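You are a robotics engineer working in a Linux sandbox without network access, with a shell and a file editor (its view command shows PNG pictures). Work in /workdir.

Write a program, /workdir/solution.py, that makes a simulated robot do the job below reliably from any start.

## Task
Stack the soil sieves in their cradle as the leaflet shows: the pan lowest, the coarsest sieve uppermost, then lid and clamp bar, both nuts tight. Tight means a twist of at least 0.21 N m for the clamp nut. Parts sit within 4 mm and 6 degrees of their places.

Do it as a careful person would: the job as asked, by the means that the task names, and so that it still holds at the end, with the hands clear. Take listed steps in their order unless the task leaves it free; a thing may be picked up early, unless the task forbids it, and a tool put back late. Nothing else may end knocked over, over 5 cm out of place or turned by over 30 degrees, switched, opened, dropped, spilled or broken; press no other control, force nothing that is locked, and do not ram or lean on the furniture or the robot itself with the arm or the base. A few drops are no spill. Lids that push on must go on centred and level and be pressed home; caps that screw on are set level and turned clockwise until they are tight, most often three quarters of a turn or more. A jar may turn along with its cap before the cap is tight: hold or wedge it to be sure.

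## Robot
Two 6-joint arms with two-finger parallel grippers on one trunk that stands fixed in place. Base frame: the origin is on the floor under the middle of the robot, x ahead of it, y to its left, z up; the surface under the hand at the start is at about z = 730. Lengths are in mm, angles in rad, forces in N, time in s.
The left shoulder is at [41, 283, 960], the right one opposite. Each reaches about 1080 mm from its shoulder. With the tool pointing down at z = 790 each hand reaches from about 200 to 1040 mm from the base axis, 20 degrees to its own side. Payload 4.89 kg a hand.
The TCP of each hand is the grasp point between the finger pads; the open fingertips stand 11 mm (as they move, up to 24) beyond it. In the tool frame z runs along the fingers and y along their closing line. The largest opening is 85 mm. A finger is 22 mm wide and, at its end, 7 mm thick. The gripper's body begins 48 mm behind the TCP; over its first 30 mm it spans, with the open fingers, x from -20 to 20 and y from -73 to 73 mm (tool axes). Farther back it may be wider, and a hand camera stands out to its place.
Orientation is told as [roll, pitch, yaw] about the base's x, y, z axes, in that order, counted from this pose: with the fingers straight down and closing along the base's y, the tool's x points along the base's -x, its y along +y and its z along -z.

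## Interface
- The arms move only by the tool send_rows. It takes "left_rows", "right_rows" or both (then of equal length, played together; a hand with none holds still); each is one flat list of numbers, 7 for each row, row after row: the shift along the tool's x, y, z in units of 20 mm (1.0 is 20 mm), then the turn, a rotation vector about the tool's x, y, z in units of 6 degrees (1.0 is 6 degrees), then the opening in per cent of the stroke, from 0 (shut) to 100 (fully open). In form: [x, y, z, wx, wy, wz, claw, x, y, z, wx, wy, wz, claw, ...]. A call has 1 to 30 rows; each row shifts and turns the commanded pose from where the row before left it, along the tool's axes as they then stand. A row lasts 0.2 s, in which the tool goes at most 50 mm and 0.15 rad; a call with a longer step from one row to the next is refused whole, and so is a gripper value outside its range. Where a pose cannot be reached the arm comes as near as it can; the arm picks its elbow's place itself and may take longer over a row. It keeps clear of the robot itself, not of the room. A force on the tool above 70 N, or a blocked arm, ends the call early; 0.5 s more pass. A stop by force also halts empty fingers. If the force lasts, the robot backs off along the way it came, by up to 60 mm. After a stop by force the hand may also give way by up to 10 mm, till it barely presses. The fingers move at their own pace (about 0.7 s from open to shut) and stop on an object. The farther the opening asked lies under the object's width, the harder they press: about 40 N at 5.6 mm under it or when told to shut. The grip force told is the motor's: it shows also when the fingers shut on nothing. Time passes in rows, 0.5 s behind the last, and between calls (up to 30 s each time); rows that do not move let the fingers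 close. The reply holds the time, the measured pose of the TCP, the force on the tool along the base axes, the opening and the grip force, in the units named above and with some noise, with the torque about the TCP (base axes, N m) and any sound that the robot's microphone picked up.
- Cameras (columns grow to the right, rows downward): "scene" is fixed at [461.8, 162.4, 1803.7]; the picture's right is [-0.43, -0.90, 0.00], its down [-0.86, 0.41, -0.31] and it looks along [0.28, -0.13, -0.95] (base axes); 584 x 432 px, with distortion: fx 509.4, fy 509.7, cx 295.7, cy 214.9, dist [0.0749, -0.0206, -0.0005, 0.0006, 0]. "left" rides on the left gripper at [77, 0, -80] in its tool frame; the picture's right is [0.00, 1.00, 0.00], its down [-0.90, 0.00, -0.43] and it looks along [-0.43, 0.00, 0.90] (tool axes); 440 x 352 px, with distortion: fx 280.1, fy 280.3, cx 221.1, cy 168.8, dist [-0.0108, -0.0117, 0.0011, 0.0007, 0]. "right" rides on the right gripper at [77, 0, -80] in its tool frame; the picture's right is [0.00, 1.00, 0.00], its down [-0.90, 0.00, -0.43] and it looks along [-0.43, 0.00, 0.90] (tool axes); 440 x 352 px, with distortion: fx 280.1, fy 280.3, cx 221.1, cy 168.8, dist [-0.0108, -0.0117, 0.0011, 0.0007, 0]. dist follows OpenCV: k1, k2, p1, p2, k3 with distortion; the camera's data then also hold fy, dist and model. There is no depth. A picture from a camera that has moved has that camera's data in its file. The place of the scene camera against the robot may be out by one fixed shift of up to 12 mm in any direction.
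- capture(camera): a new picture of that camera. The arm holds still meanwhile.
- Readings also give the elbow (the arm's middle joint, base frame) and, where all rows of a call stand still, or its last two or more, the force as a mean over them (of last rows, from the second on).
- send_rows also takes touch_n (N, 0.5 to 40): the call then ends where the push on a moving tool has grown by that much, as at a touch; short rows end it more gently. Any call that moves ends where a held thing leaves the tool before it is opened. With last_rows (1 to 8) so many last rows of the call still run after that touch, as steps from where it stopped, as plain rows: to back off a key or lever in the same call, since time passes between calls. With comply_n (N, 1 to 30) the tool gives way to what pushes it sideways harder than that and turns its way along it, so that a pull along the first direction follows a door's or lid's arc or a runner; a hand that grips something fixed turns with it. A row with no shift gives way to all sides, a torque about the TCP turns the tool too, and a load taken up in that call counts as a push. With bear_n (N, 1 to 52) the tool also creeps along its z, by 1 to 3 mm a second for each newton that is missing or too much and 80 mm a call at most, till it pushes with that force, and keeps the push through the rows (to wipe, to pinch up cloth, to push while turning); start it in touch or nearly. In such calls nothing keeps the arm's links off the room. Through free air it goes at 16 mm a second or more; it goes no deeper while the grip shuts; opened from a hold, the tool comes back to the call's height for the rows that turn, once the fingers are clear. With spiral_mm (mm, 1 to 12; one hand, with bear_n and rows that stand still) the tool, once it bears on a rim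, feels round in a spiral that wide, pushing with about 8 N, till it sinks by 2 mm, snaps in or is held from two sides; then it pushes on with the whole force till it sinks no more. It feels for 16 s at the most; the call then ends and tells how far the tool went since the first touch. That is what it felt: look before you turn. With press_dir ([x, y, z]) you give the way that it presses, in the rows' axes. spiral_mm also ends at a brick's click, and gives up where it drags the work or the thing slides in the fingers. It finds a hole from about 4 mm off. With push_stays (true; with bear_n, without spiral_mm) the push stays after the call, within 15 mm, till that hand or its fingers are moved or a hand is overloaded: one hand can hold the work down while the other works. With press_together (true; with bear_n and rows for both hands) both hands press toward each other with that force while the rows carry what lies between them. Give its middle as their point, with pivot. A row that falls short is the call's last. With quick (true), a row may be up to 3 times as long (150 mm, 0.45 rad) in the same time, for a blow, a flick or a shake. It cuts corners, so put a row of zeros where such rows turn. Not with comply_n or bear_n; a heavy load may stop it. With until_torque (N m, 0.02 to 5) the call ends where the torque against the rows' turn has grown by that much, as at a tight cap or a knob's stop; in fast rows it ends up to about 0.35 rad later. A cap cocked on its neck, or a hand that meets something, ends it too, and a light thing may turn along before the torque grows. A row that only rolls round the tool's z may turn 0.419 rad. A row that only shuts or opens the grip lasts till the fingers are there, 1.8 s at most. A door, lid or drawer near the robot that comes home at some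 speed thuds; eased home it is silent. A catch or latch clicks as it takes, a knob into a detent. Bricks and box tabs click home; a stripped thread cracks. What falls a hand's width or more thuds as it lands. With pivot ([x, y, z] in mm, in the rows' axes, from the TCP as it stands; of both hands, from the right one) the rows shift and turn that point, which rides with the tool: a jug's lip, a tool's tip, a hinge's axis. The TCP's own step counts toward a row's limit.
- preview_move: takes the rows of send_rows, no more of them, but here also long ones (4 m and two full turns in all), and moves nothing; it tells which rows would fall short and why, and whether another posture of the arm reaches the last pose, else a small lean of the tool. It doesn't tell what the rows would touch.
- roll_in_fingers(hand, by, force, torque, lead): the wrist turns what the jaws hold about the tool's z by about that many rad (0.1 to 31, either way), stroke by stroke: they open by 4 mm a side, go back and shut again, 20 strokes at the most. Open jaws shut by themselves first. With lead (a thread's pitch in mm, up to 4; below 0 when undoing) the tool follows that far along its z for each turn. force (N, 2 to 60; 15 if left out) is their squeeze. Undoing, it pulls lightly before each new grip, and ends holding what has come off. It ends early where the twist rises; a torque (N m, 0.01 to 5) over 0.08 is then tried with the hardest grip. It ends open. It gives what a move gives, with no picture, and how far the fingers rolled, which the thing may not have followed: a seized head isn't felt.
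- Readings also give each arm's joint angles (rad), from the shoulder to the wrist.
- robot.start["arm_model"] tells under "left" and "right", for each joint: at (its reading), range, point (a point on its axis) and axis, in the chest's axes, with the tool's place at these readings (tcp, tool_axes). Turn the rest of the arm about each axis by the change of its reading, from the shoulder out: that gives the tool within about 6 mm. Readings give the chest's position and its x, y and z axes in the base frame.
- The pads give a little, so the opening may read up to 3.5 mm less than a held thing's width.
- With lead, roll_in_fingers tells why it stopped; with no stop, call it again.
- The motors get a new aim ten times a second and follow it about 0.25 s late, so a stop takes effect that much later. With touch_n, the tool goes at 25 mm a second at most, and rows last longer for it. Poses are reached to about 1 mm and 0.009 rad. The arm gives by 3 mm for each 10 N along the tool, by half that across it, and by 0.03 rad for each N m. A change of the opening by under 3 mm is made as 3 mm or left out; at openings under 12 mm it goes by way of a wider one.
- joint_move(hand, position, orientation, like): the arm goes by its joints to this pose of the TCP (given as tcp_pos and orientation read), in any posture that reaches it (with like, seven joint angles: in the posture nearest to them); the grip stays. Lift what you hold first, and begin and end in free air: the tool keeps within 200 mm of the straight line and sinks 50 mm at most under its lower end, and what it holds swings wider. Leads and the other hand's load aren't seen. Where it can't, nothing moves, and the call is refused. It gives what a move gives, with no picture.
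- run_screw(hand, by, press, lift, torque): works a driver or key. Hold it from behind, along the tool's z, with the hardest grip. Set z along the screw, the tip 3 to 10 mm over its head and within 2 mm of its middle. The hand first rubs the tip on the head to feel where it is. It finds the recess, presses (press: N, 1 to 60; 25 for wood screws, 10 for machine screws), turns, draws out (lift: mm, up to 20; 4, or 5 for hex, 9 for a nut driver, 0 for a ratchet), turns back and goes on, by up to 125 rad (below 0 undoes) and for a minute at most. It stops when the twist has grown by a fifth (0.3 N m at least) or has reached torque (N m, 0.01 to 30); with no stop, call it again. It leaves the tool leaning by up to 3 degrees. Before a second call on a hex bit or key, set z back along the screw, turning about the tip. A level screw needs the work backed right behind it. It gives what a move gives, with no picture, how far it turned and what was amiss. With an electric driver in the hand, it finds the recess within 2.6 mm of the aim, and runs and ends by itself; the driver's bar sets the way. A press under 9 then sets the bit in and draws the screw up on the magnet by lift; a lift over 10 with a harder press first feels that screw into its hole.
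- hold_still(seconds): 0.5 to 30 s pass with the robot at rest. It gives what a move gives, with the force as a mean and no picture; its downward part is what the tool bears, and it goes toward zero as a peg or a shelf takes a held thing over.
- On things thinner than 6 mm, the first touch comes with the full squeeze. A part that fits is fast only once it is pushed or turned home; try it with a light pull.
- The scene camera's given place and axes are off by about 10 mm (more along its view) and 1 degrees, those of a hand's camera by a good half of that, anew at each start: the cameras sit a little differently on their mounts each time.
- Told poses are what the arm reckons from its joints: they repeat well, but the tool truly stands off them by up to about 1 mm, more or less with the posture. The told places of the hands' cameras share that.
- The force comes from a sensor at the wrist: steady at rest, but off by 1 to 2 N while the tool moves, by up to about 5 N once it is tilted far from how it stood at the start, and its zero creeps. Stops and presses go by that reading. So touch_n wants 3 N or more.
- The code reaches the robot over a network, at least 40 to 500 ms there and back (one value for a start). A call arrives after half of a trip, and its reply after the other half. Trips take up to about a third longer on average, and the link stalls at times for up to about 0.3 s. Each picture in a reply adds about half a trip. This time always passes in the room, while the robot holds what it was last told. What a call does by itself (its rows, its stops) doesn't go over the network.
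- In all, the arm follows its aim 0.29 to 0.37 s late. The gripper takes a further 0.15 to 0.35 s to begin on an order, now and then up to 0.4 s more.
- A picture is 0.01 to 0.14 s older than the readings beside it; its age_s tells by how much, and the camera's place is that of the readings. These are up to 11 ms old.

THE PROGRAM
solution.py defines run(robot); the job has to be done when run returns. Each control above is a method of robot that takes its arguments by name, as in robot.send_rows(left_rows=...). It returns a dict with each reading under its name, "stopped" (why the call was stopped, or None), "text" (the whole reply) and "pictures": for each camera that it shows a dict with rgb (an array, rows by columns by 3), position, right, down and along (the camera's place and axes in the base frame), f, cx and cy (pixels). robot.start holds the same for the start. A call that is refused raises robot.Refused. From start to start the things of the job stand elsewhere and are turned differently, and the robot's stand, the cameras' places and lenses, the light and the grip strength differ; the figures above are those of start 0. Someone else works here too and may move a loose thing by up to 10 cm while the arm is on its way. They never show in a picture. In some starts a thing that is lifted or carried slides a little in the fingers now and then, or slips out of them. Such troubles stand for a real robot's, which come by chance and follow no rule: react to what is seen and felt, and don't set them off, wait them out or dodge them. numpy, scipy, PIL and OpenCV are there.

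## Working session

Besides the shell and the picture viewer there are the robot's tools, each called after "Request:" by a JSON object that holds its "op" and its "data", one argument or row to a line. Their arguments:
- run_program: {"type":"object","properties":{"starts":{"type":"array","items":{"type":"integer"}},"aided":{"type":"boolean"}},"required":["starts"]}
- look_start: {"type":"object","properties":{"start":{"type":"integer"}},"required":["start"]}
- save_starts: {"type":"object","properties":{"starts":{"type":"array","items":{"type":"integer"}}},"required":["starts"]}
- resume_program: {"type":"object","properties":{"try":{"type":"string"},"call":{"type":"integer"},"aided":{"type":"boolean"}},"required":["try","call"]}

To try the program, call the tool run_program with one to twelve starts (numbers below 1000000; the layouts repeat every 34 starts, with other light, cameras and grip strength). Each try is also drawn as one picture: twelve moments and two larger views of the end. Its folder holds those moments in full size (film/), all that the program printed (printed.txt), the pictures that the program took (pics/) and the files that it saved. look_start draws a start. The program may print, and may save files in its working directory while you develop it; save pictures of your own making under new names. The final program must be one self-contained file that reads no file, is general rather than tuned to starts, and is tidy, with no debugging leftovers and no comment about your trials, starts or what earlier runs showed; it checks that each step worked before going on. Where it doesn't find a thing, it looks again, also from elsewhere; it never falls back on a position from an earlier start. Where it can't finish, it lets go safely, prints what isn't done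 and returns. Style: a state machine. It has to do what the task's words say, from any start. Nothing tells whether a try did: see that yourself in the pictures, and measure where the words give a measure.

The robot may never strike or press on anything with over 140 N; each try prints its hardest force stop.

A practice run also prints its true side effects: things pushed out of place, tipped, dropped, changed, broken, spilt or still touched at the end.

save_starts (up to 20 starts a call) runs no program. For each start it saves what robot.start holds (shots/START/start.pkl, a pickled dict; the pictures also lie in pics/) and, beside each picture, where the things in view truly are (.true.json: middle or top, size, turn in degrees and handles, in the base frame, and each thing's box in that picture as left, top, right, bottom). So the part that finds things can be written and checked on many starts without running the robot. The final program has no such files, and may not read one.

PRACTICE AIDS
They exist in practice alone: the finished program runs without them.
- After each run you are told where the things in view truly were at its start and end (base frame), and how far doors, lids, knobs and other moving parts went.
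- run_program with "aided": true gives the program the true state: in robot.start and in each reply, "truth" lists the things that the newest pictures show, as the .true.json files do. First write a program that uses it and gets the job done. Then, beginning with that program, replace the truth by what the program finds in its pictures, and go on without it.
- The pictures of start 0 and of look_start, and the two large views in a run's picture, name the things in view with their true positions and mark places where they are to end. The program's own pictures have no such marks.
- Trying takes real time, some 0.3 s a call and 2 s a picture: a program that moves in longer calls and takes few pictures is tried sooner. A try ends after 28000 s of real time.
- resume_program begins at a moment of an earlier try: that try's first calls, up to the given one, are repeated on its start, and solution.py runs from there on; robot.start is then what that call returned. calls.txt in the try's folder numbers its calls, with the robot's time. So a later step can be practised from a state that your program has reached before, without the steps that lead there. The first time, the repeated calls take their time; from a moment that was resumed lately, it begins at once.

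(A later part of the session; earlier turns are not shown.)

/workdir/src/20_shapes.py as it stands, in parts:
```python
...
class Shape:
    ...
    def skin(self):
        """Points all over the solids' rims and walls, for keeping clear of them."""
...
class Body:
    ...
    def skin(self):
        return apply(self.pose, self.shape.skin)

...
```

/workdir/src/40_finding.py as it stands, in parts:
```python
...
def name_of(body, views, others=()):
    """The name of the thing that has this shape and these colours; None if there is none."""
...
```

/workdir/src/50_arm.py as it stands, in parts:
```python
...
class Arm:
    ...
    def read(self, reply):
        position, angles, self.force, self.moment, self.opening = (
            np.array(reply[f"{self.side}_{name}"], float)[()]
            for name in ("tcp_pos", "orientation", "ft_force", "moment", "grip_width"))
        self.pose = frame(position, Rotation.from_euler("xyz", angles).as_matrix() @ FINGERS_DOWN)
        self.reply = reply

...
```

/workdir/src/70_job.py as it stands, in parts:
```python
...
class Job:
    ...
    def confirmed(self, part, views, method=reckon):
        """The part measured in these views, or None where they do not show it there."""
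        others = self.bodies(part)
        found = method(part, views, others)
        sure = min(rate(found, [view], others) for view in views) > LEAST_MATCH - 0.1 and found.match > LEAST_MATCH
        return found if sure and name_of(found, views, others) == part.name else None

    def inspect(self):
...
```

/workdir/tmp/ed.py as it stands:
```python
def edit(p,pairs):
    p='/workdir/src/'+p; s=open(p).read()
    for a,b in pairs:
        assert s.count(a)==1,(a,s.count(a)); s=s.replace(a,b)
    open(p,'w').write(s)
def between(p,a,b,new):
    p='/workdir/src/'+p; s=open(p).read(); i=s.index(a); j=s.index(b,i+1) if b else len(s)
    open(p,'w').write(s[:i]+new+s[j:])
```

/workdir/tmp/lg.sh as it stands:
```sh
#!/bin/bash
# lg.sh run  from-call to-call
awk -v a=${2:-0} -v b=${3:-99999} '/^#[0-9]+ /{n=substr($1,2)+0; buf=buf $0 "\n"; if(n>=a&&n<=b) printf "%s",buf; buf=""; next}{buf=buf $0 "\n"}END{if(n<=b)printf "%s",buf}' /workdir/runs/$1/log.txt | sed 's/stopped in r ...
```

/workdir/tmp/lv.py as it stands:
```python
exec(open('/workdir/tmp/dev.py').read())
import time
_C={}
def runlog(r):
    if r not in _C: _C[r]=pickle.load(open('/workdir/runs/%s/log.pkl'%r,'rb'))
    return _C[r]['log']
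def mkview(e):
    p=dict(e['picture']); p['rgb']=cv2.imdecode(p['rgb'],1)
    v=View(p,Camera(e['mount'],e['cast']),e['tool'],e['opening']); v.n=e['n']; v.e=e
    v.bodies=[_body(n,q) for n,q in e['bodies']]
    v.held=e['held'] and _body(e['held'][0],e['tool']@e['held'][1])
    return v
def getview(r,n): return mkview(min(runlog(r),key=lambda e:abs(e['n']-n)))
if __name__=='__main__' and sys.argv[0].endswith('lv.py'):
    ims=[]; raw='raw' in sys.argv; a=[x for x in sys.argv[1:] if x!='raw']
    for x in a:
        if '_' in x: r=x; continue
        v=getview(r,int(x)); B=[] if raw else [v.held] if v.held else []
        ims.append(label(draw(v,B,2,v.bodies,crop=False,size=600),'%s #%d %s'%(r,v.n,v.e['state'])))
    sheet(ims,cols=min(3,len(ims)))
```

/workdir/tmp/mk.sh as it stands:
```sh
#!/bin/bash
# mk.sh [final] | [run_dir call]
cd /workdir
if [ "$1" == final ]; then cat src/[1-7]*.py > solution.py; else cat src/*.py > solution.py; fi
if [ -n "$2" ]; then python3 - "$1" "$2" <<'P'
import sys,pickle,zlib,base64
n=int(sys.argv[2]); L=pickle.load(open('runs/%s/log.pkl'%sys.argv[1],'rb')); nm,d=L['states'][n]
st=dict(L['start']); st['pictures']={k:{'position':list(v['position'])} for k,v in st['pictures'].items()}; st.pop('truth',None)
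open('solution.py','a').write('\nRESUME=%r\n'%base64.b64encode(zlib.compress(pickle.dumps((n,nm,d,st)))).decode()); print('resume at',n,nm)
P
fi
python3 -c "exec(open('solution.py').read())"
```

```bash
cd /workdir; W=130 tmp/lg.sh 025_start3 130 275; W=130 tmp/lg.sh 025_start3 345 390;  echo; echo ==== 10; W=130 tmp/lg.sh 025_start10 240 325; W=130 tmp/lg.sh 025_start10 370 414;  python3 tmp/lv.py raw 025_start3 254 257 260 025_start10 300 304 310
```

```text
 ! #134 [ 736.5 -324.1 783.3] F[ 1. -1.1 0.2] w78.5: : touch
 ! #135 [ 736.5 -323.9 783.3] F[ 0.9 -1.3 0. ] w78.5: : touch
 height 7.3 off [ 0.2 -0.4] F[ 0.9 -1.3 0. ]
STOOD ('yellow sieve', 1.5) [ 734.3 -349.4 777.2] t89.9 y40
 look_for yellow sieve: [ 723.7 -348.4 778.1] t90.1 y-15 m0.94
#137 t249 c7 r search -> CHOOSE ora(930,-228)0.87 red(908,-476)0.87 gre(676,332)0.84 blu(812,160)0.81 pur(683,156)0.87 bar(914,304
#146 t249 c0 r choose -> INSPECT ======== yellow sieve
 seen yellow sieve: [ 723.6 -348.4 778.3] t89.8 y-4 m0.91 (2 views)
#146 t263 c3 r inspect -> GRASP 
 grip [ 724.6 -326. 780.8] t61.0 y77 rel tilt 30 twist 63 slack 207 gap 41
 seen yellow sieve: [ 723.5 -348.3 778.3] t89.8 y-4 m0.87 (3 views)
 feel_in True off [-0.3 0. 0. ] w78.8 F[ 0.6 -0.8 -1.3]
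#151 t278 c2 r grasp -> CARRY held [ -8.7 0.2 -21.8] t29.8 y-75 m0.96 w78.8
UPRIGHT AGAIN ('yellow sieve', 1.5) 2
 ! #165 [ 737.1 -334.7 768.7] F[ 0.3 -0.3 -1.1] w78.8: : touch
 ! #166 [ 737.2 -334.6 768.5] F[ 0.1 0. -1.3] w78.8: : touch
 height 9.5 off [ 0.7 -0.1] F[ 0.1 0. -1.3]
#160 t295 c3 r set_aside -> CHECK 
#168 t295 c0 r choose -> INSPECT ======== nut
 seen nut: [ 825.2 -320.2 738.8] t1.5 y-6 m0.83 (2 views)
#168 t303 c2 r inspect -> GRASP 
 grip [ 827. -308.7 766.2] t35.1 y-95 rel tilt 35 twist -103 slack 102 gap 7
 seen nut: [ 825.7 -319.9 738.2] t1.0 y-6 m0.81 (3 views)
 feel_in True off [-0.3 0.4 -0.3] w30.0 F[ 0.9 -0.6 -0.6]
#174 t317 c1 r grasp -> CARRY held [ -6. 0.2 -28.8] t36.1 y89 m0.86 w30.0
 ! #187 [ 814.1 -410.6 765.6] F[-0.4 1. -3.2] w30.0: : touch
 ! #188 [ 814. -410.6 765.6] F[-0.4 0.7 -3.3] w30.0: : touch
 height 8.5 off [ 0.1 -0.5] F[-0.4 0.7 -3.3]
STOOD ('nut', 3.3) [ 829.8 -389. 753.5] t89.9 y-35
 look_for nut: [ 831.4 -390. 753.4] t90.3 y30 m0.81
#190 t349 c12 r search -> CHOOSE ora(930,-228)0.87 red(908,-476)0.87 gre(676,332)0.84 blu(812,160)0.81 pur(683,156)0.87 bar(914,30
#200 t349 c0 r choose -> INSPECT ======== nut
 seen nut: [ 831.4 -390.2 753.4] t90.2 y64 m0.72 (2 views)
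#200 t369 c2 r inspect -> GRASP 
 grip [ 817. -410.7 765.1] t50.4 y-129 rel tilt 40 twist -105 slack 255 gap 13
 seen nut: [ 831.5 -390.4 753.2] t90.2 y85 m0.73 (3 views)
 feel_in True off [-0.5 0. -0.6] w30.0 F[-1.1 0.3 -3.2]
#206 t384 c1 r grasp -> CARRY held [ -7. 0. -27.1] t40.1 y-143 m0.84 w30.0
UPRIGHT AGAIN ('nut', 3.3) 2
 ! #221 [ 825.6 -399.7 767.9] F[-0.1 0.3 -0.3] w30.0: : touch
 ! #222 [ 825.6 -399.7 767.9] F[-0.2 0.5 -0.3] w30.0: : touch
 height 7.8 off [ 0.3 -0.1] F[-0.2 0.5 -0.3]
#215 t405 c2 r set_aside -> CHECK 
#224 t65 c0 l choose -> INSPECT ======== pan
 seen pan: [820.3 275. 737.9] t0.2 y-0 m0.78 (2 views)
#227 t420 c2 l inspect -> GRASP 
 grip [817.9 279.2 762.2] t30.0 y-60 rel tilt 30 twist -68 slack 229 gap 26
 seen pan: [820.4 275. 738. ] t0.1 y0 m0.82 (3 views)
 feel_in True off [-0.6 0.1 -0.2] w78.5 F[0.8 0.9 0.8]
#233 t438 c2 l grasp -> CARRY held [ -7.6 0.2 -23.5] t30.3 y60 m0.79 w78.5
 ! #248 [797.4 252.6 782.7] F[-1.1 -1.4 1.6] w78.5: : touch
 ! #249 [797.4 252.5 782.7] F[-0.8 -1.5 1.9] w78.5: : touch
 height 7.5 off [0.3 0.5] F[-0.8 -1.5 1.9]
STOOD ('pan', -0.6) [793.4 276.3 777.4] t89.9 y-20
 look_for pan: None
#251 t469 c14 l search -> CHOOSE ora(930,-228)0.87 red(908,-476)0.87 gre(676,332)0.84 blu(812,160)0.81 pur(683,156)0.87 bar(914,30
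GAVE UP ('pan', -0.6)
#260 t410 c0 r choose -> INSPECT ======== nut
 seen nut: [ 825.2 -396.7 738.6] t1.2 y-51 m0.80 (2 views)
#262 t497 c2 r inspect -> GRASP 
 grip [ 819.1 -406.2 765.9] t34.7 y54 rel tilt 35 twist 74 slack 239 gap 12
 seen nut: NO [266, 269, 273]
#269 t506 c1 r grasp -> SEARCH 
 look_for nut: [ 822.9 -328. 738.4] t1.3 y-0 m0.90
#273 t518 c9 r search -> CHOOSE ora(930,-228)0.87 red(908,-476)0.87 gre(676,332)0.84 blu(812,160)0.81 pur(683,156)0.87 bar(914,304
 ! #351 [783.2 276.9 804.5] F[1.3 2.2 3.5] w79.5: : touch
 ! #352 [783. 276.9 804.5] F[1.4 2.4 3.7] w79.5: : touch
 height 30.6 off [-0.9 -0.3] F[1.4 2.4 3.7]
STOOD ('blue sieve', 3.0) [807.7 283.2 800.5] t89.8 y-120
 look_for blue sieve: [850.1 358.5 742.4] t19.8 y0 m0.85
#354 t665 c3 l search -> CHOOSE ora(930,-228)0.87 red(908,-476)0.87 gre(676,332)0.84 pur(683,156)0.87 bar(914,304)0.93 lid(688,-42
#363 t665 c0 l choose -> INSPECT ======== blue sieve
 seen blue sieve: [849.7 357.9 741.7] t19.5 y-1 m0.91 (2 views)
#363 t676 c2 l inspect -> GRASP 
 grip [855.3 363.2 763.5] t19.5 y14 rel tilt 0 twist 5 slack 67 gap 19
 seen blue sieve: [849.6 358. 741.7] t19.5 y-2 m0.88 (3 views)
 feel_in True off [-0.4 0.3 0.8] w80.0 F[ 0. -0.6 1.9]
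#369 t691 c2 l grasp -> CARRY held [ 0.5 0.4 -23.9] t0.2 y-16 m0.87 w80.0
UPRIGHT AGAIN ('blue sieve', 3.0) 2
 ! #383 [794.9 279.3 783.8] F[0.3 0. 0.9] w80.0: : touch
 ! #384 [795. 279.3 783.7] F[ 0.5 -0.1 0.9] w80.0: : touch
 height 31.7 off [ 0.5 -0.3] F[ 0.5 -0.1 0.9]
#378 t702 c2 l set_aside -> CHECK 
#386 t702 c0 l choose -> FINISH ======== blue sieve
#386 t706 c0 l finish -> END 
not done: pan, yellow sieve, blue sieve, red sieve, green sieve, orange sieve, purple sieve, lid, bar, nut, nut, tightening

==== 10
 grip [839.8 306.8 762.5] t29.5 y0 rel tilt 30 twist -2 slack 246 gap 10
 seen pan: [844.5 306.7 738.2] t0.0 y-0 m0.77 (3 views)
 feel_in True off [-0.4 0.1 -0.4] w80.0 F[-0.6 1.5 0.2]
#242 t461 c2 l grasp -> CARRY held [ -7. 0.1 -23.1] t29.3 y0 m0.76 w80.0
 ! #256 [831.2 245.2 783.1] F[-2.5 -1.2 0.4] w80.0: : touch
 ! #257 [831.2 245.2 783.1] F[-2.2 -1.4 0.3] w80.0: : touch
 height 7.9 off [-0.4 -0.5] F[-2.2 -1.4 0.3]
CARRY: a pose was not reached
#259 t487 c0 l recover -> SURVEY 
#262 t524 c1 l survey -> TAKE_STOCK 
 look_for pan: [727.3 -87.6 755. ] t4.2 y-1 m0.56
#293 t524 c55 l take_stock -> CHOOSE yel(900,-199)0.88 ora(799,-300)0.87 gre(733,302)0.87 red(824,-433)0.84 blu(837,122)0.84 pur(6
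#293 t509 c0 r choose -> INSPECT ======== pan
 seen pan: [741.6 -80.8 722.9] t1.7 y-0 m0.85 (2 views) UPTURNED
#295 t569 c2 r inspect -> GRASP 
 grip none
#302 t569 c1 r grasp -> SEARCH 
 look_for pan: None
#302 t581 c30 r search -> CHOOSE yel(900,-199)0.88 ora(799,-300)0.87 gre(733,302)0.87 red(824,-433)0.84 blu(837,122)0.84 pur(689,1
GAVE UP ('pan', -0.6)
#310 t581 c0 r choose -> INSPECT ======== nut
 seen nut: [ 900.4 -365. 738.4] t1.4 y0 m0.87 (2 views)
#310 t620 c1 r inspect -> GRASP 
 grip [ 897.6 -375.2 765.7] t33.6 y75 rel tilt 35 twist 91 slack 121 gap 5
 seen nut: [ 900.5 -364.7 738.1] t0.3 y-0 m0.85 (3 views)
 feel_in True off [-0.7 0. 0.3] w29.6 F[2.5 1.2 1.6]
#316 t637 c1 r grasp -> CARRY held [ -5.7 -0.1 -28.5] t33.8 y-75 m0.90 w29.6
CANNOT STAND
 ! #330 [ 901.8 -360.7 769. ] F[-0.5 -1.5 0.1] w29.6: : touch
 ! #331 [ 901.8 -360.6 768.9] F[-0.3 -1.4 -0.2] w29.6: : touch
 height 8.1 off [-0.5 0.5] F[-0.3 -1.4 -0.2]
#325 t663 c2 r set_aside -> CHECK 
 ! #377 [815.1 180.4 812.1] F[-2.9 1.7 -1.7] w79.2: : touch
 ! #378 [815.4 180.1 811.8] F[-2.9 1.8 -1.6] w79.2: : touch
 height 37.8 off [ 0.6 -1.1] F[-2.9 1.8 -1.6]
STOOD ('blue sieve', 3.0) [837.5 166.5 807.7] t89.8 y-166
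 look_for blue sieve: [865.4 155. 745.1] t10.4 y-0 m0.89
#380 t762 c3 l search -> CHOOSE yel(900,-199)0.88 ora(799,-300)0.87 gre(733,302)0.87 red(824,-433)0.84 pur(689,145)0.84 bar(923,22
#389 t762 c0 l choose -> INSPECT ======== blue sieve
 seen blue sieve: [865.4 154.6 744.6] t10.5 y-1 m0.90 (2 views)
#389 t774 c2 l inspect -> GRASP 
 grip [861.2 154.8 767.3] t10.5 y-16 rel tilt 0 twist -6 slack 124 gap 16
 seen blue sieve: [865.5 154.6 744.7] t10.6 y-1 m0.89 (3 views)
 feel_in True off [0.2 0.5 0.3] w79.6 F[-0.6 0.5 0.7]
#395 t788 c2 l grasp -> CARRY held [ 0. 0.2 -23.3] t0.1 y15 m0.87 w79.6
UPRIGHT AGAIN ('blue sieve', 3.0) 2
 ! #409 [810.2 189.9 762.3] F[ 0.1 -0.4 1.4] w79.6: : touch
 ! #410 [810.3 189.9 762.3] F[-0.2 0.2 1.3] w79.6: : touch
 height 11.0 off [0.3 0.1] F[-0.2 0.2 1.3]
#404 t803 c1 l set_aside -> CHECK 
#412 t803 c0 l choose -> FINISH ======== blue sieve
#412 t807 c0 l finish -> END 
not done: pan, yellow sieve, blue sieve, red sieve, green sieve, orange sieve, purple sieve, lid, bar, nut, nut, tightening
```

View /workdir/tmp/a.png

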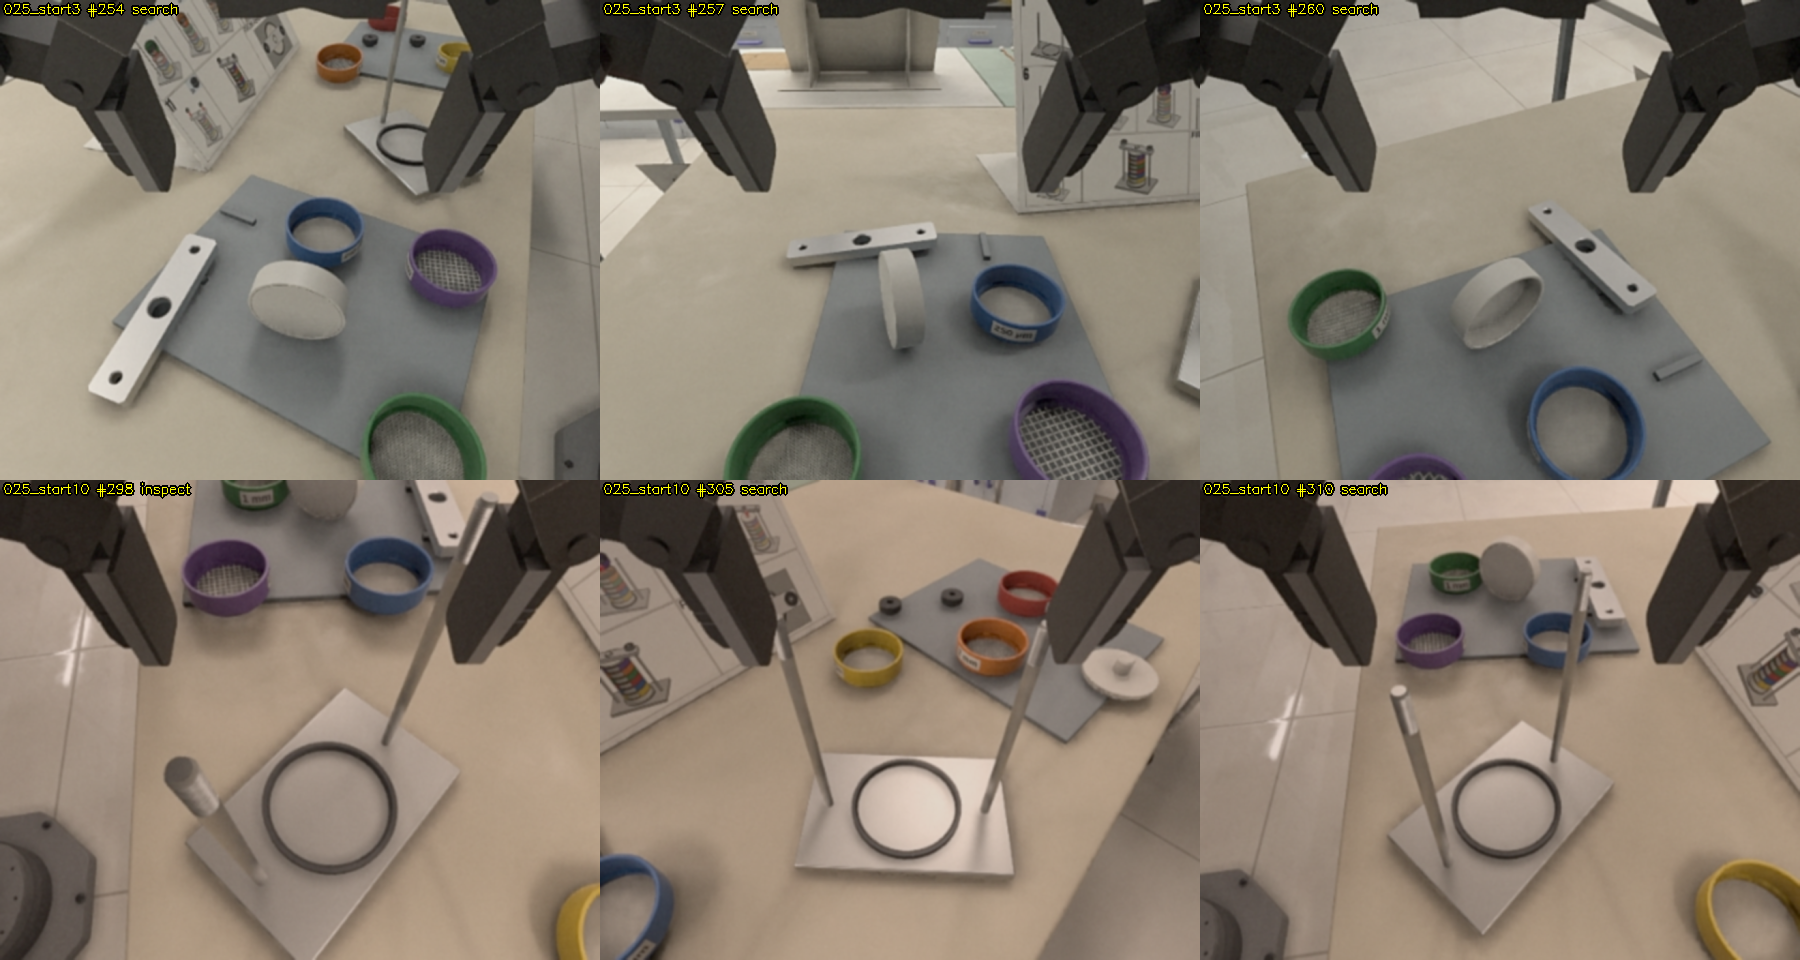

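```bash
cd /workdir; rm src/95_exp.py; python3 - <<'E'
exec(open('/workdir/tmp/ed.py').read())
edit('70_job.py',[("""        return found if sure and name_of(found, views, others) == part.name else None
""","""        sunk = found.skin[:, 2].min() < self.table - 5
        return found if sure and not sunk and name_of(found, views, others) == part.name else None
""")])
E
tmp/mk.sh; cp -r src tmp/src_026
```

```text
(no output)
```

Request:
{"op": "run_program", "data": {
  "starts": [0,2,4,7,8,9,11,13,17,19,20,22]
}}

```text
start 0: the program ran to its end; ended at 1406 s after 618 calls; force stops 0; side effects: none; picture: runs/026_start0/film.png
truly, at the start (base frame, mm): sieve cradle middle [777.0, -43.0, 827.0], turned -81.0 degrees; sieve pan middle [847.0, 352.0, 749.0], turned -67.0 degrees; yellow soil sieve middle [706.0, -238.0, 752.0], turned -76.0 degrees; blue soil sieve middle [814.0, 190.0, 752.0], turned 5.0 degrees; red soil sieve middle [951.0, -406.0, 750.0], turned 134.0 degrees; green soil sieve middle [641.0, 376.0, 750.0], turned -49.0 degrees; orange soil sieve middle [820.0, -228.0, 752.0], turned -93.0 degrees; purple soil sieve middle [684.0, 250.0, 752.0], turned -91.0 degrees; sieve lid middle [725.0, -384.0, 752.0], turned 106.0 degrees; clamp bar middle [931.0, 270.0, 751.0], turned -94.0 degrees; clamp nut middle [945.0, -238.0, 746.0], turned 154.0 degrees; clamp nut middle [969.0, -324.0, 742.0], turned -122.0 degrees; clamp board middle [805.0, -288.0, 734.0], turned -85.0 degrees; sieve board middle [795.0, 282.0, 737.0], turned -94.0 degrees
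truly, at the end (base frame, mm): sieve cradle middle [777.0, -43.0, 827.0], turned -81.0 degrees; sieve pan middle [776.0, -44.0, 753.0], turned -98.0 degrees; yellow soil sieve middle [776.0, -44.0, 772.0], turned -28.0 degrees; blue soil sieve middle [776.0, -44.0, 794.0], turned -26.0 degrees; red soil sieve middle [775.0, -44.0, 816.0], turned -165.0 degrees; green soil sieve middle [775.0, -44.0, 837.0], turned -96.0 degrees; orange soil sieve middle [774.0, -44.0, 859.0], turned -44.0 degrees; purple soil sieve middle [774.0, -44.0, 881.0], turned -155.0 degrees; sieve lid middle [775.0, -44.0, 904.0], turned 174.0 degrees; clamp bar middle [776.0, -44.0, 906.0], turned 99.0 degrees; clamp nut middle [787.0, -108.0, 920.0], turned -58.0 degrees; clamp nut middle [766.0, 22.0, 920.0], turned -26.0 degrees; sieve board middle [795.0, 282.0, 737.0], turned -94.0 degrees; clamp board middle [805.0, -288.0, 734.0], turned -85.0 degrees
#321 CARRY: stopped in row 6 (left hand): the held thing left the tool
#618 done: the sieves are stacked and clamped

start 2: the program ran to its end; ended at 1465 s after 650 calls; force stops 0; side effects: none; picture: runs/026_start2/film.png
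truly, at the start (base frame, mm): sieve cradle middle [822.0, 55.0, 827.0], turned -171.0 degrees; sieve pan middle [939.0, 457.0, 749.0], turned -107.0 degrees; yellow soil sieve middle [689.0, -151.0, 750.0], turned 0.0 degrees; blue soil sieve middle [873.0, 283.0, 752.0], turned 17.0 degrees; red soil sieve middle [982.0, -382.0, 750.0], turned 118.0 degrees; green soil sieve middle [833.0, 467.0, 752.0], turned -175.0 degrees; orange soil sieve middle [873.0, -229.0, 752.0], turned -98.0 degrees; purple soil sieve middle [691.0, 239.0, 750.0], turned 81.0 degrees; sieve lid middle [724.0, -312.0, 752.0], turned -80.0 degrees; clamp bar middle [981.0, 252.0, 746.0], turned -100.0 degrees; clamp nut middle [899.0, -119.0, 742.0], turned 141.0 degrees; clamp nut middle [877.0, -337.0, 746.0], turned -40.0 degrees; sieve board middle [850.0, 350.0, 737.0], turned -90.0 degrees
truly, at the end (base frame, mm): sieve cradle middle [748.0, -28.0, 827.0], turned -141.0 degrees; sieve pan middle [747.0, -27.0, 753.0], turned -134.0 degrees; yellow soil sieve middle [748.0, -28.0, 772.0], turned -37.0 degrees; blue soil sieve middle [748.0, -28.0, 794.0], turned 6.0 degrees; red soil sieve middle [748.0, -27.0, 816.0], turned 127.0 degrees; green soil sieve middle [748.0, -27.0, 838.0], turned 159.0 degrees; orange soil sieve middle [748.0, -26.0, 860.0], turned -104.0 degrees; purple soil sieve middle [748.0, -26.0, 882.0], turned 77.0 degrees; sieve lid middle [747.0, -27.0, 904.0], turned -61.0 degrees; clamp bar middle [748.0, -28.0, 907.0], turned -141.0 degrees; clamp nut middle [696.0, -69.0, 921.0], turned 111.0 degrees; clamp nut middle [799.0, 13.0, 921.0], turned -66.0 degrees; sieve board middle [850.0, 350.0, 737.0], turned -90.0 degrees
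#650 done: the sieves are stacked and clamped

start 4: the program ran to its end; ended at 1879 s after 871 calls; force stops 0; side effects: none; picture: runs/026_start4/film.png
truly, at the start (base frame, mm): sieve cradle middle [874.0, -2.0, 827.0], turned -5.0 degrees; sieve pan middle [820.0, 323.0, 749.0], turned -92.0 degrees; yellow soil sieve middle [704.0, -205.0, 752.0], turned -25.0 degrees; blue soil sieve middle [817.0, 207.0, 752.0], turned -106.0 degrees; red soil sieve middle [845.0, -388.0, 752.0], turned -170.0 degrees; green soil sieve middle [656.0, 349.0, 752.0], turned 108.0 degrees; orange soil sieve middle [828.0, -224.0, 752.0], turned -95.0 degrees; purple soil sieve middle [653.0, 208.0, 752.0], turned 154.0 degrees; sieve lid middle [720.0, -373.0, 752.0], turned -131.0 degrees; clamp bar middle [938.0, 364.0, 746.0], turned -106.0 degrees; clamp nut middle [906.0, -175.0, 746.0], turned 118.0 degrees; clamp nut middle [926.0, -232.0, 746.0], turned -119.0 degrees; clamp board middle [811.0, -283.0, 734.0], turned -87.0 degrees; sieve board middle [798.0, 266.0, 737.0], turned -92.0 degrees
truly, at the end (base frame, mm): sieve cradle middle [774.0, -7.0, 827.0], turned -21.0 degrees; sieve pan middle [773.0, -7.0, 753.0], turned -79.0 degrees; yellow soil sieve middle [773.0, -7.0, 772.0], turned -1.0 degrees; blue soil sieve middle [773.0, -7.0, 794.0], turned -166.0 degrees; red soil sieve middle [774.0, -7.0, 816.0], turned -146.0 degrees; green soil sieve middle [774.0, -7.0, 838.0], turned 127.0 degrees; orange soil sieve middle [774.0, -7.0, 860.0], turned -76.0 degrees; purple soil sieve middle [773.0, -7.0, 881.0], turned 148.0 degrees; sieve lid middle [773.0, -8.0, 904.0], turned -90.0 degrees; clamp bar middle [774.0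, -7.0, 906.0], turned 159.0 degrees; clamp nut middle [906.0, -175.0, 746.0], turned 118.0 degrees; clamp nut middle [926.0, -232.0, 746.0], turned -119.0 degrees; sieve board middle [798.0, 266.0, 737.0], turned -92.0 degrees; clamp board middle [811.0, -283.0, 734.0], turned -87.0 degrees
#869 giving up: no progress in CHOOSE
#871 not done: nut, nut, tightening

start 7: the program ran to its end; ended at 1709 s after 796 calls; force stops 0; side effects: none; picture: runs/026_start7/film.png
truly, at the start (base frame, mm): sieve cradle middle [874.0, 6.0, 827.0], turned 25.0 degrees; sieve pan middle [826.0, 308.0, 749.0], turned -85.0 degrees; yellow soil sieve middle [691.0, -218.0, 750.0], turned -53.0 degrees; blue soil sieve middle [836.0, 193.0, 752.0], turned -99.0 degrees; red soil sieve middle [820.0, -408.0, 752.0], turned -85.0 degrees; green soil sieve middle [682.0, 335.0, 752.0], turned 167.0 degrees; orange soil sieve middle [826.0, -253.0, 752.0], turned -147.0 degrees; purple soil sieve middle [672.0, 131.0, 752.0], turned 143.0 degrees; sieve lid middle [642.0, -478.0, 751.0], turned 31.0 degrees; clamp bar middle [931.0, 259.0, 751.0], turned -85.0 degrees; clamp nut middle [941.0, -245.0, 746.0], turned -112.0 degrees; clamp nut middle [725.0, -317.0, 746.0], turned -180.0 degrees; clamp board middle [800.0, -350.0, 734.0], turned -90.0 degrees; sieve board middle [811.0, 249.0, 737.0], turned -85.0 degrees
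truly, at the end (base frame, mm): sieve cradle middle [763.0, -22.0, 827.0], turned 17.0 degrees; sieve pan middle [763.0, -22.0, 753.0], turned -114.0 degrees; yellow soil sieve middle [763.0, -22.0, 772.0], turned -12.0 degrees; blue soil sieve middle [763.0, -22.0, 794.0], turned -127.0 degrees; red soil sieve middle [763.0, -23.0, 816.0], turned -9.0 degrees; green soil sieve middle [763.0, -22.0, 837.0], turned 144.0 degrees; orange soil sieve middle [763.0, -22.0, 859.0], turned -90.0 degrees; purple soil sieve middle [763.0, -22.0, 881.0], turned 134.0 degrees; sieve lid middle [763.0, -21.0, 904.0], turned 82.0 degrees; clamp bar middle [763.0, -21.0, 906.0], turned 17.0 degrees; clamp nut middle [700.0, -41.0, 920.0], turned 45.0 degrees; clamp nut middle [826.0, -3.0, 920.0], turned -62.0 degrees; clamp board middle [800.0, -350.0, 734.0], turned -90.0 degrees
#796 done: the sieves are stacked and clamped

start 8: the program ran to its end; ended at 1435 s after 653 calls; force stops 0; side effects: none; picture: runs/026_start8/film.png
truly, at the start (base frame, mm): sieve cradle middle [801.0, -93.0, 827.0], turned -120.0 degrees; sieve pan middle [860.0, 275.0, 749.0], turned -89.0 degrees; yellow soil sieve middle [725.0, -294.0, 751.0], turned -30.0 degrees; blue soil sieve middle [858.0, 136.0, 752.0], turned -15.0 degrees; red soil sieve middle [889.0, -472.0, 752.0], turned -84.0 degrees; green soil sieve middle [724.0, 329.0, 752.0], turned 34.0 degrees; orange soil sieve middle [884.0, -331.0, 752.0], turned -51.0 degrees; purple soil sieve middle [736.0, 101.0, 752.0], turned 146.0 degrees; sieve lid middle [778.0, -529.0, 752.0], turned 36.0 degrees; clamp bar middle [996.0, 315.0, 743.0], turned 161.0 degrees; clamp nut middle [1002.0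, -370.0, 746.0], turned -22.0 degrees; clamp nut middle [971.0, -526.0, 746.0], turned -36.0 degrees; sieve board middle [840.0, 216.0, 737.0], turned -89.0 degrees; clamp board middle [867.0, -415.0, 734.0], turned -89.0 degrees
truly, at the end (base frame, mm): sieve cradle middle [791.0, -42.0, 827.0], turned -101.0 degrees; sieve pan middle [791.0, -41.0, 753.0], turned -137.0 degrees; yellow soil sieve middle [791.0, -41.0, 772.0], turned -2.0 degrees; blue soil sieve middle [791.0, -40.0, 794.0], turned -50.0 degrees; red soil sieve middle [791.0, -40.0, 816.0], turned -39.0 degrees; green soil sieve middle [791.0, -40.0, 837.0], turned -16.0 degrees; orange soil sieve middle [791.0, -40.0, 859.0], turned -21.0 degrees; purple soil sieve middle [790.0, -40.0, 881.0], turned 100.0 degrees; sieve lid middle [790.0, -40.0, 904.0], turned 85.0 degrees; clamp bar middle [790.0, -41.0, 906.0], turned 79.0 degrees; clamp nut middle [779.0, -106.0, 920.0], turned 14.0 degrees; clamp nut middle [803.0, 23.0, 920.0], turned 80.0 degrees; clamp board middle [867.0, -415.0, 734.0], turned -89.0 degrees
#653 done: the sieves are stacked and clamped

start 9: the program ran to its end; ended at 1674 s after 738 calls; force stops 0; side effects: none; picture: runs/026_start9/film.png
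truly, at the start (base frame, mm): sieve cradle middle [869.0, 48.0, 827.0], turned 145.0 degrees; sieve pan middle [838.0, 397.0, 749.0], turned -91.0 degrees; yellow soil sieve middle [697.0, -136.0, 752.0], turned -159.0 degrees; blue soil sieve middle [832.0, 241.0, 752.0], turned 64.0 degrees; red soil sieve middle [766.0, -351.0, 752.0], turned -96.0 degrees; green soil sieve middle [690.0, 400.0, 752.0], turned -134.0 degrees; orange soil sieve middle [858.0, -160.0, 752.0], turned 51.0 degrees; purple soil sieve middle [657.0, 242.0, 750.0], turned -26.0 degrees; sieve lid middle [656.0, -318.0, 752.0], turned -171.0 degrees; clamp bar middle [934.0, 442.0, 746.0], turned 87.0 degrees; clamp nut middle [845.0, -329.0, 746.0], turned 154.0 degrees; clamp nut middle [960.0, -350.0, 739.0], turned -110.0 degrees; sieve board middle [817.0, 339.0, 737.0], turned -91.0 degrees; clamp board middle [800.0, -250.0, 734.0], turned -90.0 degrees
truly, at the end (base frame, mm): sieve cradle middle [746.0, 20.0, 827.0], turned 179.0 degrees; yellow soil sieve middle [746.0, 20.0, 772.0], turned -135.0 degrees; blue soil sieve middle [745.0, 21.0, 794.0], turned 22.0 degrees; red soil sieve middle [745.0, 21.0, 816.0], turned -60.0 degrees; green soil sieve middle [745.0, 21.0, 837.0], turned 166.0 degrees; purple soil sieve middle [745.0, 21.0, 881.0], turned -47.0 degrees; sieve lid middle [746.0, 21.0, 904.0], turned -146.0 degrees; clamp bar middle [747.0, 20.0, 906.0], turned -1.0 degrees; clamp nut middle [812.0, 19.0, 920.0], turned 18.0 degrees; sieve board middle [817.0, 339.0, 737.0], turned -91.0 degrees
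#738 done: the sieves are stacked and clamped

start 11: the program ran to its end; ended at 1558 s after 674 calls; force stops 0; side effects: none; picture: runs/026_start11/film.png
truly, at the start (base frame, mm): sieve cradle middle [833.0, -50.0, 827.0], turned -97.0 degrees; sieve pan middle [838.0, 372.0, 749.0], turned -95.0 degrees; yellow soil sieve middle [701.0, -245.0, 752.0], turned -75.0 degrees; blue soil sieve middle [829.0, 256.0, 752.0], turned -109.0 degrees; red soil sieve middle [944.0, -420.0, 751.0], turned 98.0 degrees; green soil sieve middle [677.0, 418.0, 752.0], turned 60.0 degrees; orange soil sieve middle [819.0, -230.0, 752.0], turned -119.0 degrees; purple soil sieve middle [694.0, 230.0, 752.0], turned -150.0 degrees; sieve lid middle [665.0, -406.0, 752.0], turned -5.0 degrees; clamp bar middle [926.0, 185.0, 744.0], turned -107.0 degrees; clamp nut middle [951.0, -269.0, 746.0], turned 45.0 degrees; clamp nut middle [924.0, -195.0, 746.0], turned 96.0 degrees; clamp board middle [809.0, -312.0, 734.0], turned -83.0 degrees; sieve board middle [814.0, 316.0, 737.0], turned -95.0 degrees
truly, at the end (base frame, mm): sieve cradle middle [803.0, -17.0, 827.0], turned -78.0 degrees; sieve pan middle [803.0, -16.0, 753.0], turned -123.0 degrees; yellow soil sieve middle [803.0, -17.0, 772.0], turned -24.0 degrees; blue soil sieve middle [802.0, -17.0, 794.0], turned -137.0 degrees; red soil sieve middle [802.0, -17.0, 816.0], turned 164.0 degrees; green soil sieve middle [802.0, -16.0, 838.0], turned 18.0 degrees; orange soil sieve middle [802.0, -16.0, 860.0], turned -67.0 degrees; purple soil sieve middle [802.0, -15.0, 882.0], turned 175.0 degrees; sieve lid middle [802.0, -16.0, 904.0], turned 71.0 degrees; clamp bar middle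 [803.0, -16.0, 907.0], turned 102.0 degrees; clamp nut middle [790.0, 48.0, 921.0], turned -118.0 degrees; clamp nut middle [817.0, -81.0, 921.0], turned 43.0 degrees; clamp board middle [809.0, -312.0, 734.0], turned -83.0 degrees; sieve board middle [814.0, 316.0, 737.0], turned -95.0 degrees
#408 GRASP: stopped in row 5 (right hand): the held thing left the tool
#674 done: the sieves are stacked and clamped

start 13: the program ran to its end; ended at 1557 s after 647 calls; force stops 0; side effects: none; picture: runs/026_start13/film.png
truly, at the start (base frame, mm): sieve cradle middle [736.0, -72.0, 827.0], turned 156.0 degrees; sieve pan middle [842.0, 417.0, 749.0], turned -17.0 degrees; yellow soil sieve middle [654.0, -231.0, 752.0], turned 110.0 degrees; blue soil sieve middle [843.0, 206.0, 752.0], turned -119.0 degrees; red soil sieve middle [808.0, -356.0, 752.0], turned -85.0 degrees; green soil sieve middle [671.0, 418.0, 752.0], turned -18.0 degrees; orange soil sieve middle [808.0, -240.0, 752.0], turned -98.0 degrees; purple soil sieve middle [667.0, 228.0, 752.0], turned 125.0 degrees; sieve lid middle [690.0, -429.0, 751.0], turned -74.0 degrees; clamp bar middle [938.0, 330.0, 751.0], turned -89.0 degrees; clamp nut middle [913.0, -221.0, 746.0], turned -10.0 degrees; clamp nut middle [920.0, -290.0, 746.0], turned 165.0 degrees; sieve board middle [818.0, 328.0, 737.0], turned -89.0 degrees
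truly, at the end (base frame, mm): sieve cradle middle [736.0, -72.0, 827.0], turned 156.0 degrees; sieve pan middle [736.0, -73.0, 753.0], turned -17.0 degrees; yellow soil sieve middle [736.0, -73.0, 772.0], turned 126.0 degrees; purple soil sieve middle [735.0, -73.0, 881.0], turned 97.0 degrees; sieve lid middle [735.0, -73.0, 904.0], turned -43.0 degrees; clamp bar middle [736.0, -73.0, 906.0], turned 156.0 degrees; clamp nut middle [675.0, -46.0, 920.0], turned 120.0 degrees; clamp board middle [788.0, -298.0, 734.0], turned -90.0 degrees; sieve board middle [818.0, 328.0, 737.0], turned -89.0 degrees
#647 done: the sieves are stacked and clamped

start 17: the program ran to its end; ended at 1581 s after 642 calls; force stops 0; side effects: none; picture: runs/026_start17/film.png
truly, at the start (base frame, mm): sieve cradle middle [865.0, -98.0, 827.0], turned 93.0 degrees; sieve pan middle [824.0, 289.0, 749.0], turned -88.0 degrees; yellow soil sieve middle [682.0, -320.0, 752.0], turned 32.0 degrees; blue soil sieve middle [838.0, 119.0, 752.0], turned 75.0 degrees; red soil sieve middle [827.0, -502.0, 752.0], turned 72.0 degrees; green soil sieve middle [707.0, 306.0, 752.0], turned 74.0 degrees; orange soil sieve middle [831.0, -300.0, 752.0], turned 94.0 degrees; purple soil sieve middle [670.0, 123.0, 752.0], turned -141.0 degrees; sieve lid middle [674.0, -482.0, 752.0], turned 44.0 degrees; clamp bar middle [924.0, 330.0, 746.0], turned -73.0 degrees; clamp nut middle [951.0, -290.0, 746.0], turned 44.0 degrees; clamp nut middle [934.0, -505.0, 746.0], turned 122.0 degrees; sieve board middle [806.0, 230.0, 737.0], turned -88.0 degrees; clamp board middle [809.0, -405.0, 734.0], turned -87.0 degrees
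truly, at the end (base frame, mm): sieve cradle middle [807.0, -33.0, 827.0], turned 116.0 degrees; sieve pan middle [806.0, -34.0, 753.0], turned -112.0 degrees; yellow soil sieve middle [806.0, -33.0, 772.0], turned 19.0 degrees; blue soil sieve middle [806.0, -33.0, 794.0], turned 41.0 degrees; red soil sieve middle [806.0, -33.0, 816.0], turned 73.0 degrees; green soil sieve middle [806.0, -33.0, 837.0], turned 56.0 degrees; orange soil sieve middle [805.0, -33.0, 859.0], turned 80.0 degrees; purple soil sieve middle [805.0, -33.0, 881.0], turned -149.0 degrees; sieve lid middle [806.0, -33.0, 904.0], turned 32.0 degrees; clamp bar middle [807.0, -34.0, 906.0], turned -64.0 degrees; clamp nut middle [777.0, 26.0, 920.0], turned -118.0 degrees; clamp nut middle [836.0, -93.0, 920.0], turned 175.0 degrees; clamp board middle [809.0, -405.0, 734.0], turned -87.0 degrees
#642 done: the sieves are stacked and clamped

start 19: the program ran to its end; ended at 1562 s after 670 calls; force stops 0; side effects: none; picture: runs/026_start19/film.png
truly, at the start (base frame, mm): sieve cradle middle [811.0, -95.0, 827.0], turned 113.0 degrees; sieve pan middle [812.0, 294.0, 749.0], turned -83.0 degrees; yellow soil sieve middle [683.0, -264.0, 752.0], turned -96.0 degrees; blue soil sieve middle [844.0, 127.0, 752.0], turned -122.0 degrees; red soil sieve middle [832.0, -412.0, 752.0], turned -84.0 degrees; green soil sieve middle [697.0, 280.0, 752.0], turned -66.0 degrees; orange soil sieve middle [830.0, -296.0, 752.0], turned -97.0 degrees; purple soil sieve middle [648.0, 151.0, 750.0], turned -103.0 degrees; sieve lid middle [668.0, -416.0, 752.0], turned -159.0 degrees; clamp bar middle [923.0, 306.0, 750.0], turned 84.0 degrees; clamp nut middle [907.0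, -349.0, 746.0], turned 97.0 degrees; clamp nut middle [952.0, -410.0, 746.0], turned 140.0 degrees; clamp board middle [811.0, -355.0, 734.0], turned -89.0 degrees; sieve board middle [799.0, 234.0, 737.0], turned -83.0 degrees
truly, at the end (base frame, mm): sieve cradle middle [792.0, -42.0, 827.0], turned 112.0 degrees; sieve pan middle [792.0, -42.0, 753.0], turned -106.0 degrees; yellow soil sieve middle [793.0, -42.0, 772.0], turned -115.0 degrees; blue soil sieve middle [792.0, -42.0, 794.0], turned -131.0 degrees; red soil sieve middle [792.0, -41.0, 816.0], turned -88.0 degrees; green soil sieve middle [792.0, -41.0, 837.0], turned -89.0 degrees; orange soil sieve middle [792.0, -40.0, 859.0], turned -115.0 degrees; purple soil sieve middle [792.0, -40.0, 881.0], turned -116.0 degrees; sieve lid middle [793.0, -41.0, 904.0], turned -168.0 degrees; clamp bar middle [793.0, -42.0, 906.0], turned -68.0 degrees; clamp nut middle [768.0, 20.0, 920.0], turned -92.0 degrees; clamp nut middle [817.0, -103.0, 920.0], turned -118.0 degrees; clamp board middle [811.0, -355.0, 734.0], turned -89.0 degrees
#670 done: the sieves are stacked and clamped

start 20: the program ran to its end; ended at 1558 s after 656 calls; force stops 0; side effects: none; picture: runs/026_start20/film.png
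truly, at the start (base frame, mm): sieve cradle middle [770.0, 30.0, 827.0], turned -98.0 degrees; sieve pan middle [821.0, 466.0, 749.0], turned -90.0 degrees; yellow soil sieve middle [687.0, -152.0, 752.0], turned 53.0 degrees; blue soil sieve middle [829.0, 340.0, 752.0], turned 23.0 degrees; red soil sieve middle [827.0, -269.0, 752.0], turned -83.0 degrees; green soil sieve middle [643.0, 525.0, 750.0], turned 152.0 degrees; orange soil sieve middle [834.0, -138.0, 752.0], turned 81.0 degrees; purple soil sieve middle [676.0, 346.0, 752.0], turned 120.0 degrees; sieve lid middle [663.0, -306.0, 752.0], turned -143.0 degrees; clamp bar middle [921.0, 408.0, 751.0], turned -90.0 degrees; clamp nut middle [913.0, -237.0, 746.0], turned -15.0 degrees; clamp nut middle [908.0, -78.0, 741.0], turned 166.0 degrees; clamp board middle [805.0, -212.0, 734.0], turned -88.0 degrees
truly, at the end (base frame, mm): sieve cradle middle [756.0, 30.0, 827.0], turned -90.0 degrees; sieve pan middle [756.0, 29.0, 753.0], turned -145.0 degrees; yellow soil sieve middle [756.0, 29.0, 772.0], turned 78.0 degrees; blue soil sieve middle [755.0, 29.0, 794.0], turned -16.0 degrees; red soil sieve middle [755.0, 29.0, 816.0], turned -43.0 degrees; green soil sieve middle [755.0, 29.0, 837.0], turned 84.0 degrees; orange soil sieve middle [755.0, 28.0, 859.0], turned 107.0 degrees; purple soil sieve middle [755.0, 29.0, 881.0], turned 70.0 degrees; sieve lid middle [755.0, 29.0, 904.0], turned -97.0 degrees; clamp bar middle [755.0, 30.0, 906.0], turned 90.0 degrees; clamp nut middle [755.0, 96.0, 920.0], turned 83.0 degrees; clamp nut middle [756.0, -36.0, 920.0], turned -122.0 degrees; sieve board middle [801.0, 408.0, 737.0], turned -90.0 degrees
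#656 done: the sieves are stacked and clamped

start 22: the program ran to its end; ended at 1506 s after 591 calls; force stops 0; side effects: none; picture: runs/026_start22/film.png
truly, at the start (base frame, mm): sieve cradle middle [748.0, -39.0, 827.0], turned 69.0 degrees; sieve pan middle [839.0, 402.0, 749.0], turned 91.0 degrees; yellow soil sieve middle [640.0, -267.0, 751.0], turned -148.0 degrees; blue soil sieve middle [825.0, 245.0, 752.0], turned -104.0 degrees; red soil sieve middle [775.0, -361.0, 752.0], turned 95.0 degrees; green soil sieve middle [680.0, 367.0, 752.0], turned 109.0 degrees; orange soil sieve middle [892.0, -290.0, 752.0], turned -71.0 degrees; purple soil sieve middle [707.0, 223.0, 752.0], turned -168.0 degrees; sieve lid middle [637.0, -407.0, 751.0], turned 143.0 degrees; clamp bar middle [925.0, 302.0, 751.0], turned -90.0 degrees; clamp nut middle [942.0, -176.0, 739.0], turned 107.0 degrees; clamp nut middle [925.0, -384.0, 746.0], turned -82.0 degrees; sieve board middle [805.0, 303.0, 737.0], turned -90.0 degrees; clamp board middle [796.0, -314.0, 734.0], turned -88.0 degrees
truly, at the end (base frame, mm): sieve cradle middle [748.0, -39.0, 827.0], turned 69.0 degrees; sieve pan middle [748.0, -39.0, 753.0], turned 15.0 degrees; yellow soil sieve middle [747.0, -39.0, 772.0], turned -129.0 degrees; blue soil sieve middle [747.0, -39.0, 794.0], turned -165.0 degrees; red soil sieve middle [747.0, -40.0, 816.0], turned 115.0 degrees; green soil sieve middle [747.0, -39.0, 837.0], turned 33.0 degrees; orange soil sieve middle [747.0, -39.0, 859.0], turned -52.0 degrees; purple soil sieve middle [747.0, -39.0, 881.0], turned 122.0 degrees; sieve lid middle [748.0, -39.0, 904.0], turned -176.0 degrees; clamp bar middle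 [748.0, -39.0, 906.0], turned 69.0 degrees; clamp nut middle [771.0, 23.0, 920.0], turned -100.0 degrees; clamp nut middle [725.0, -101.0, 920.0], turned 19.0 degrees; clamp board middle [796.0, -314.0, 734.0], turned -88.0 degrees; sieve board middle [805.0, 303.0, 737.0], turned -90.0 degrees
#591 done: the sieves are stacked and clamped
```

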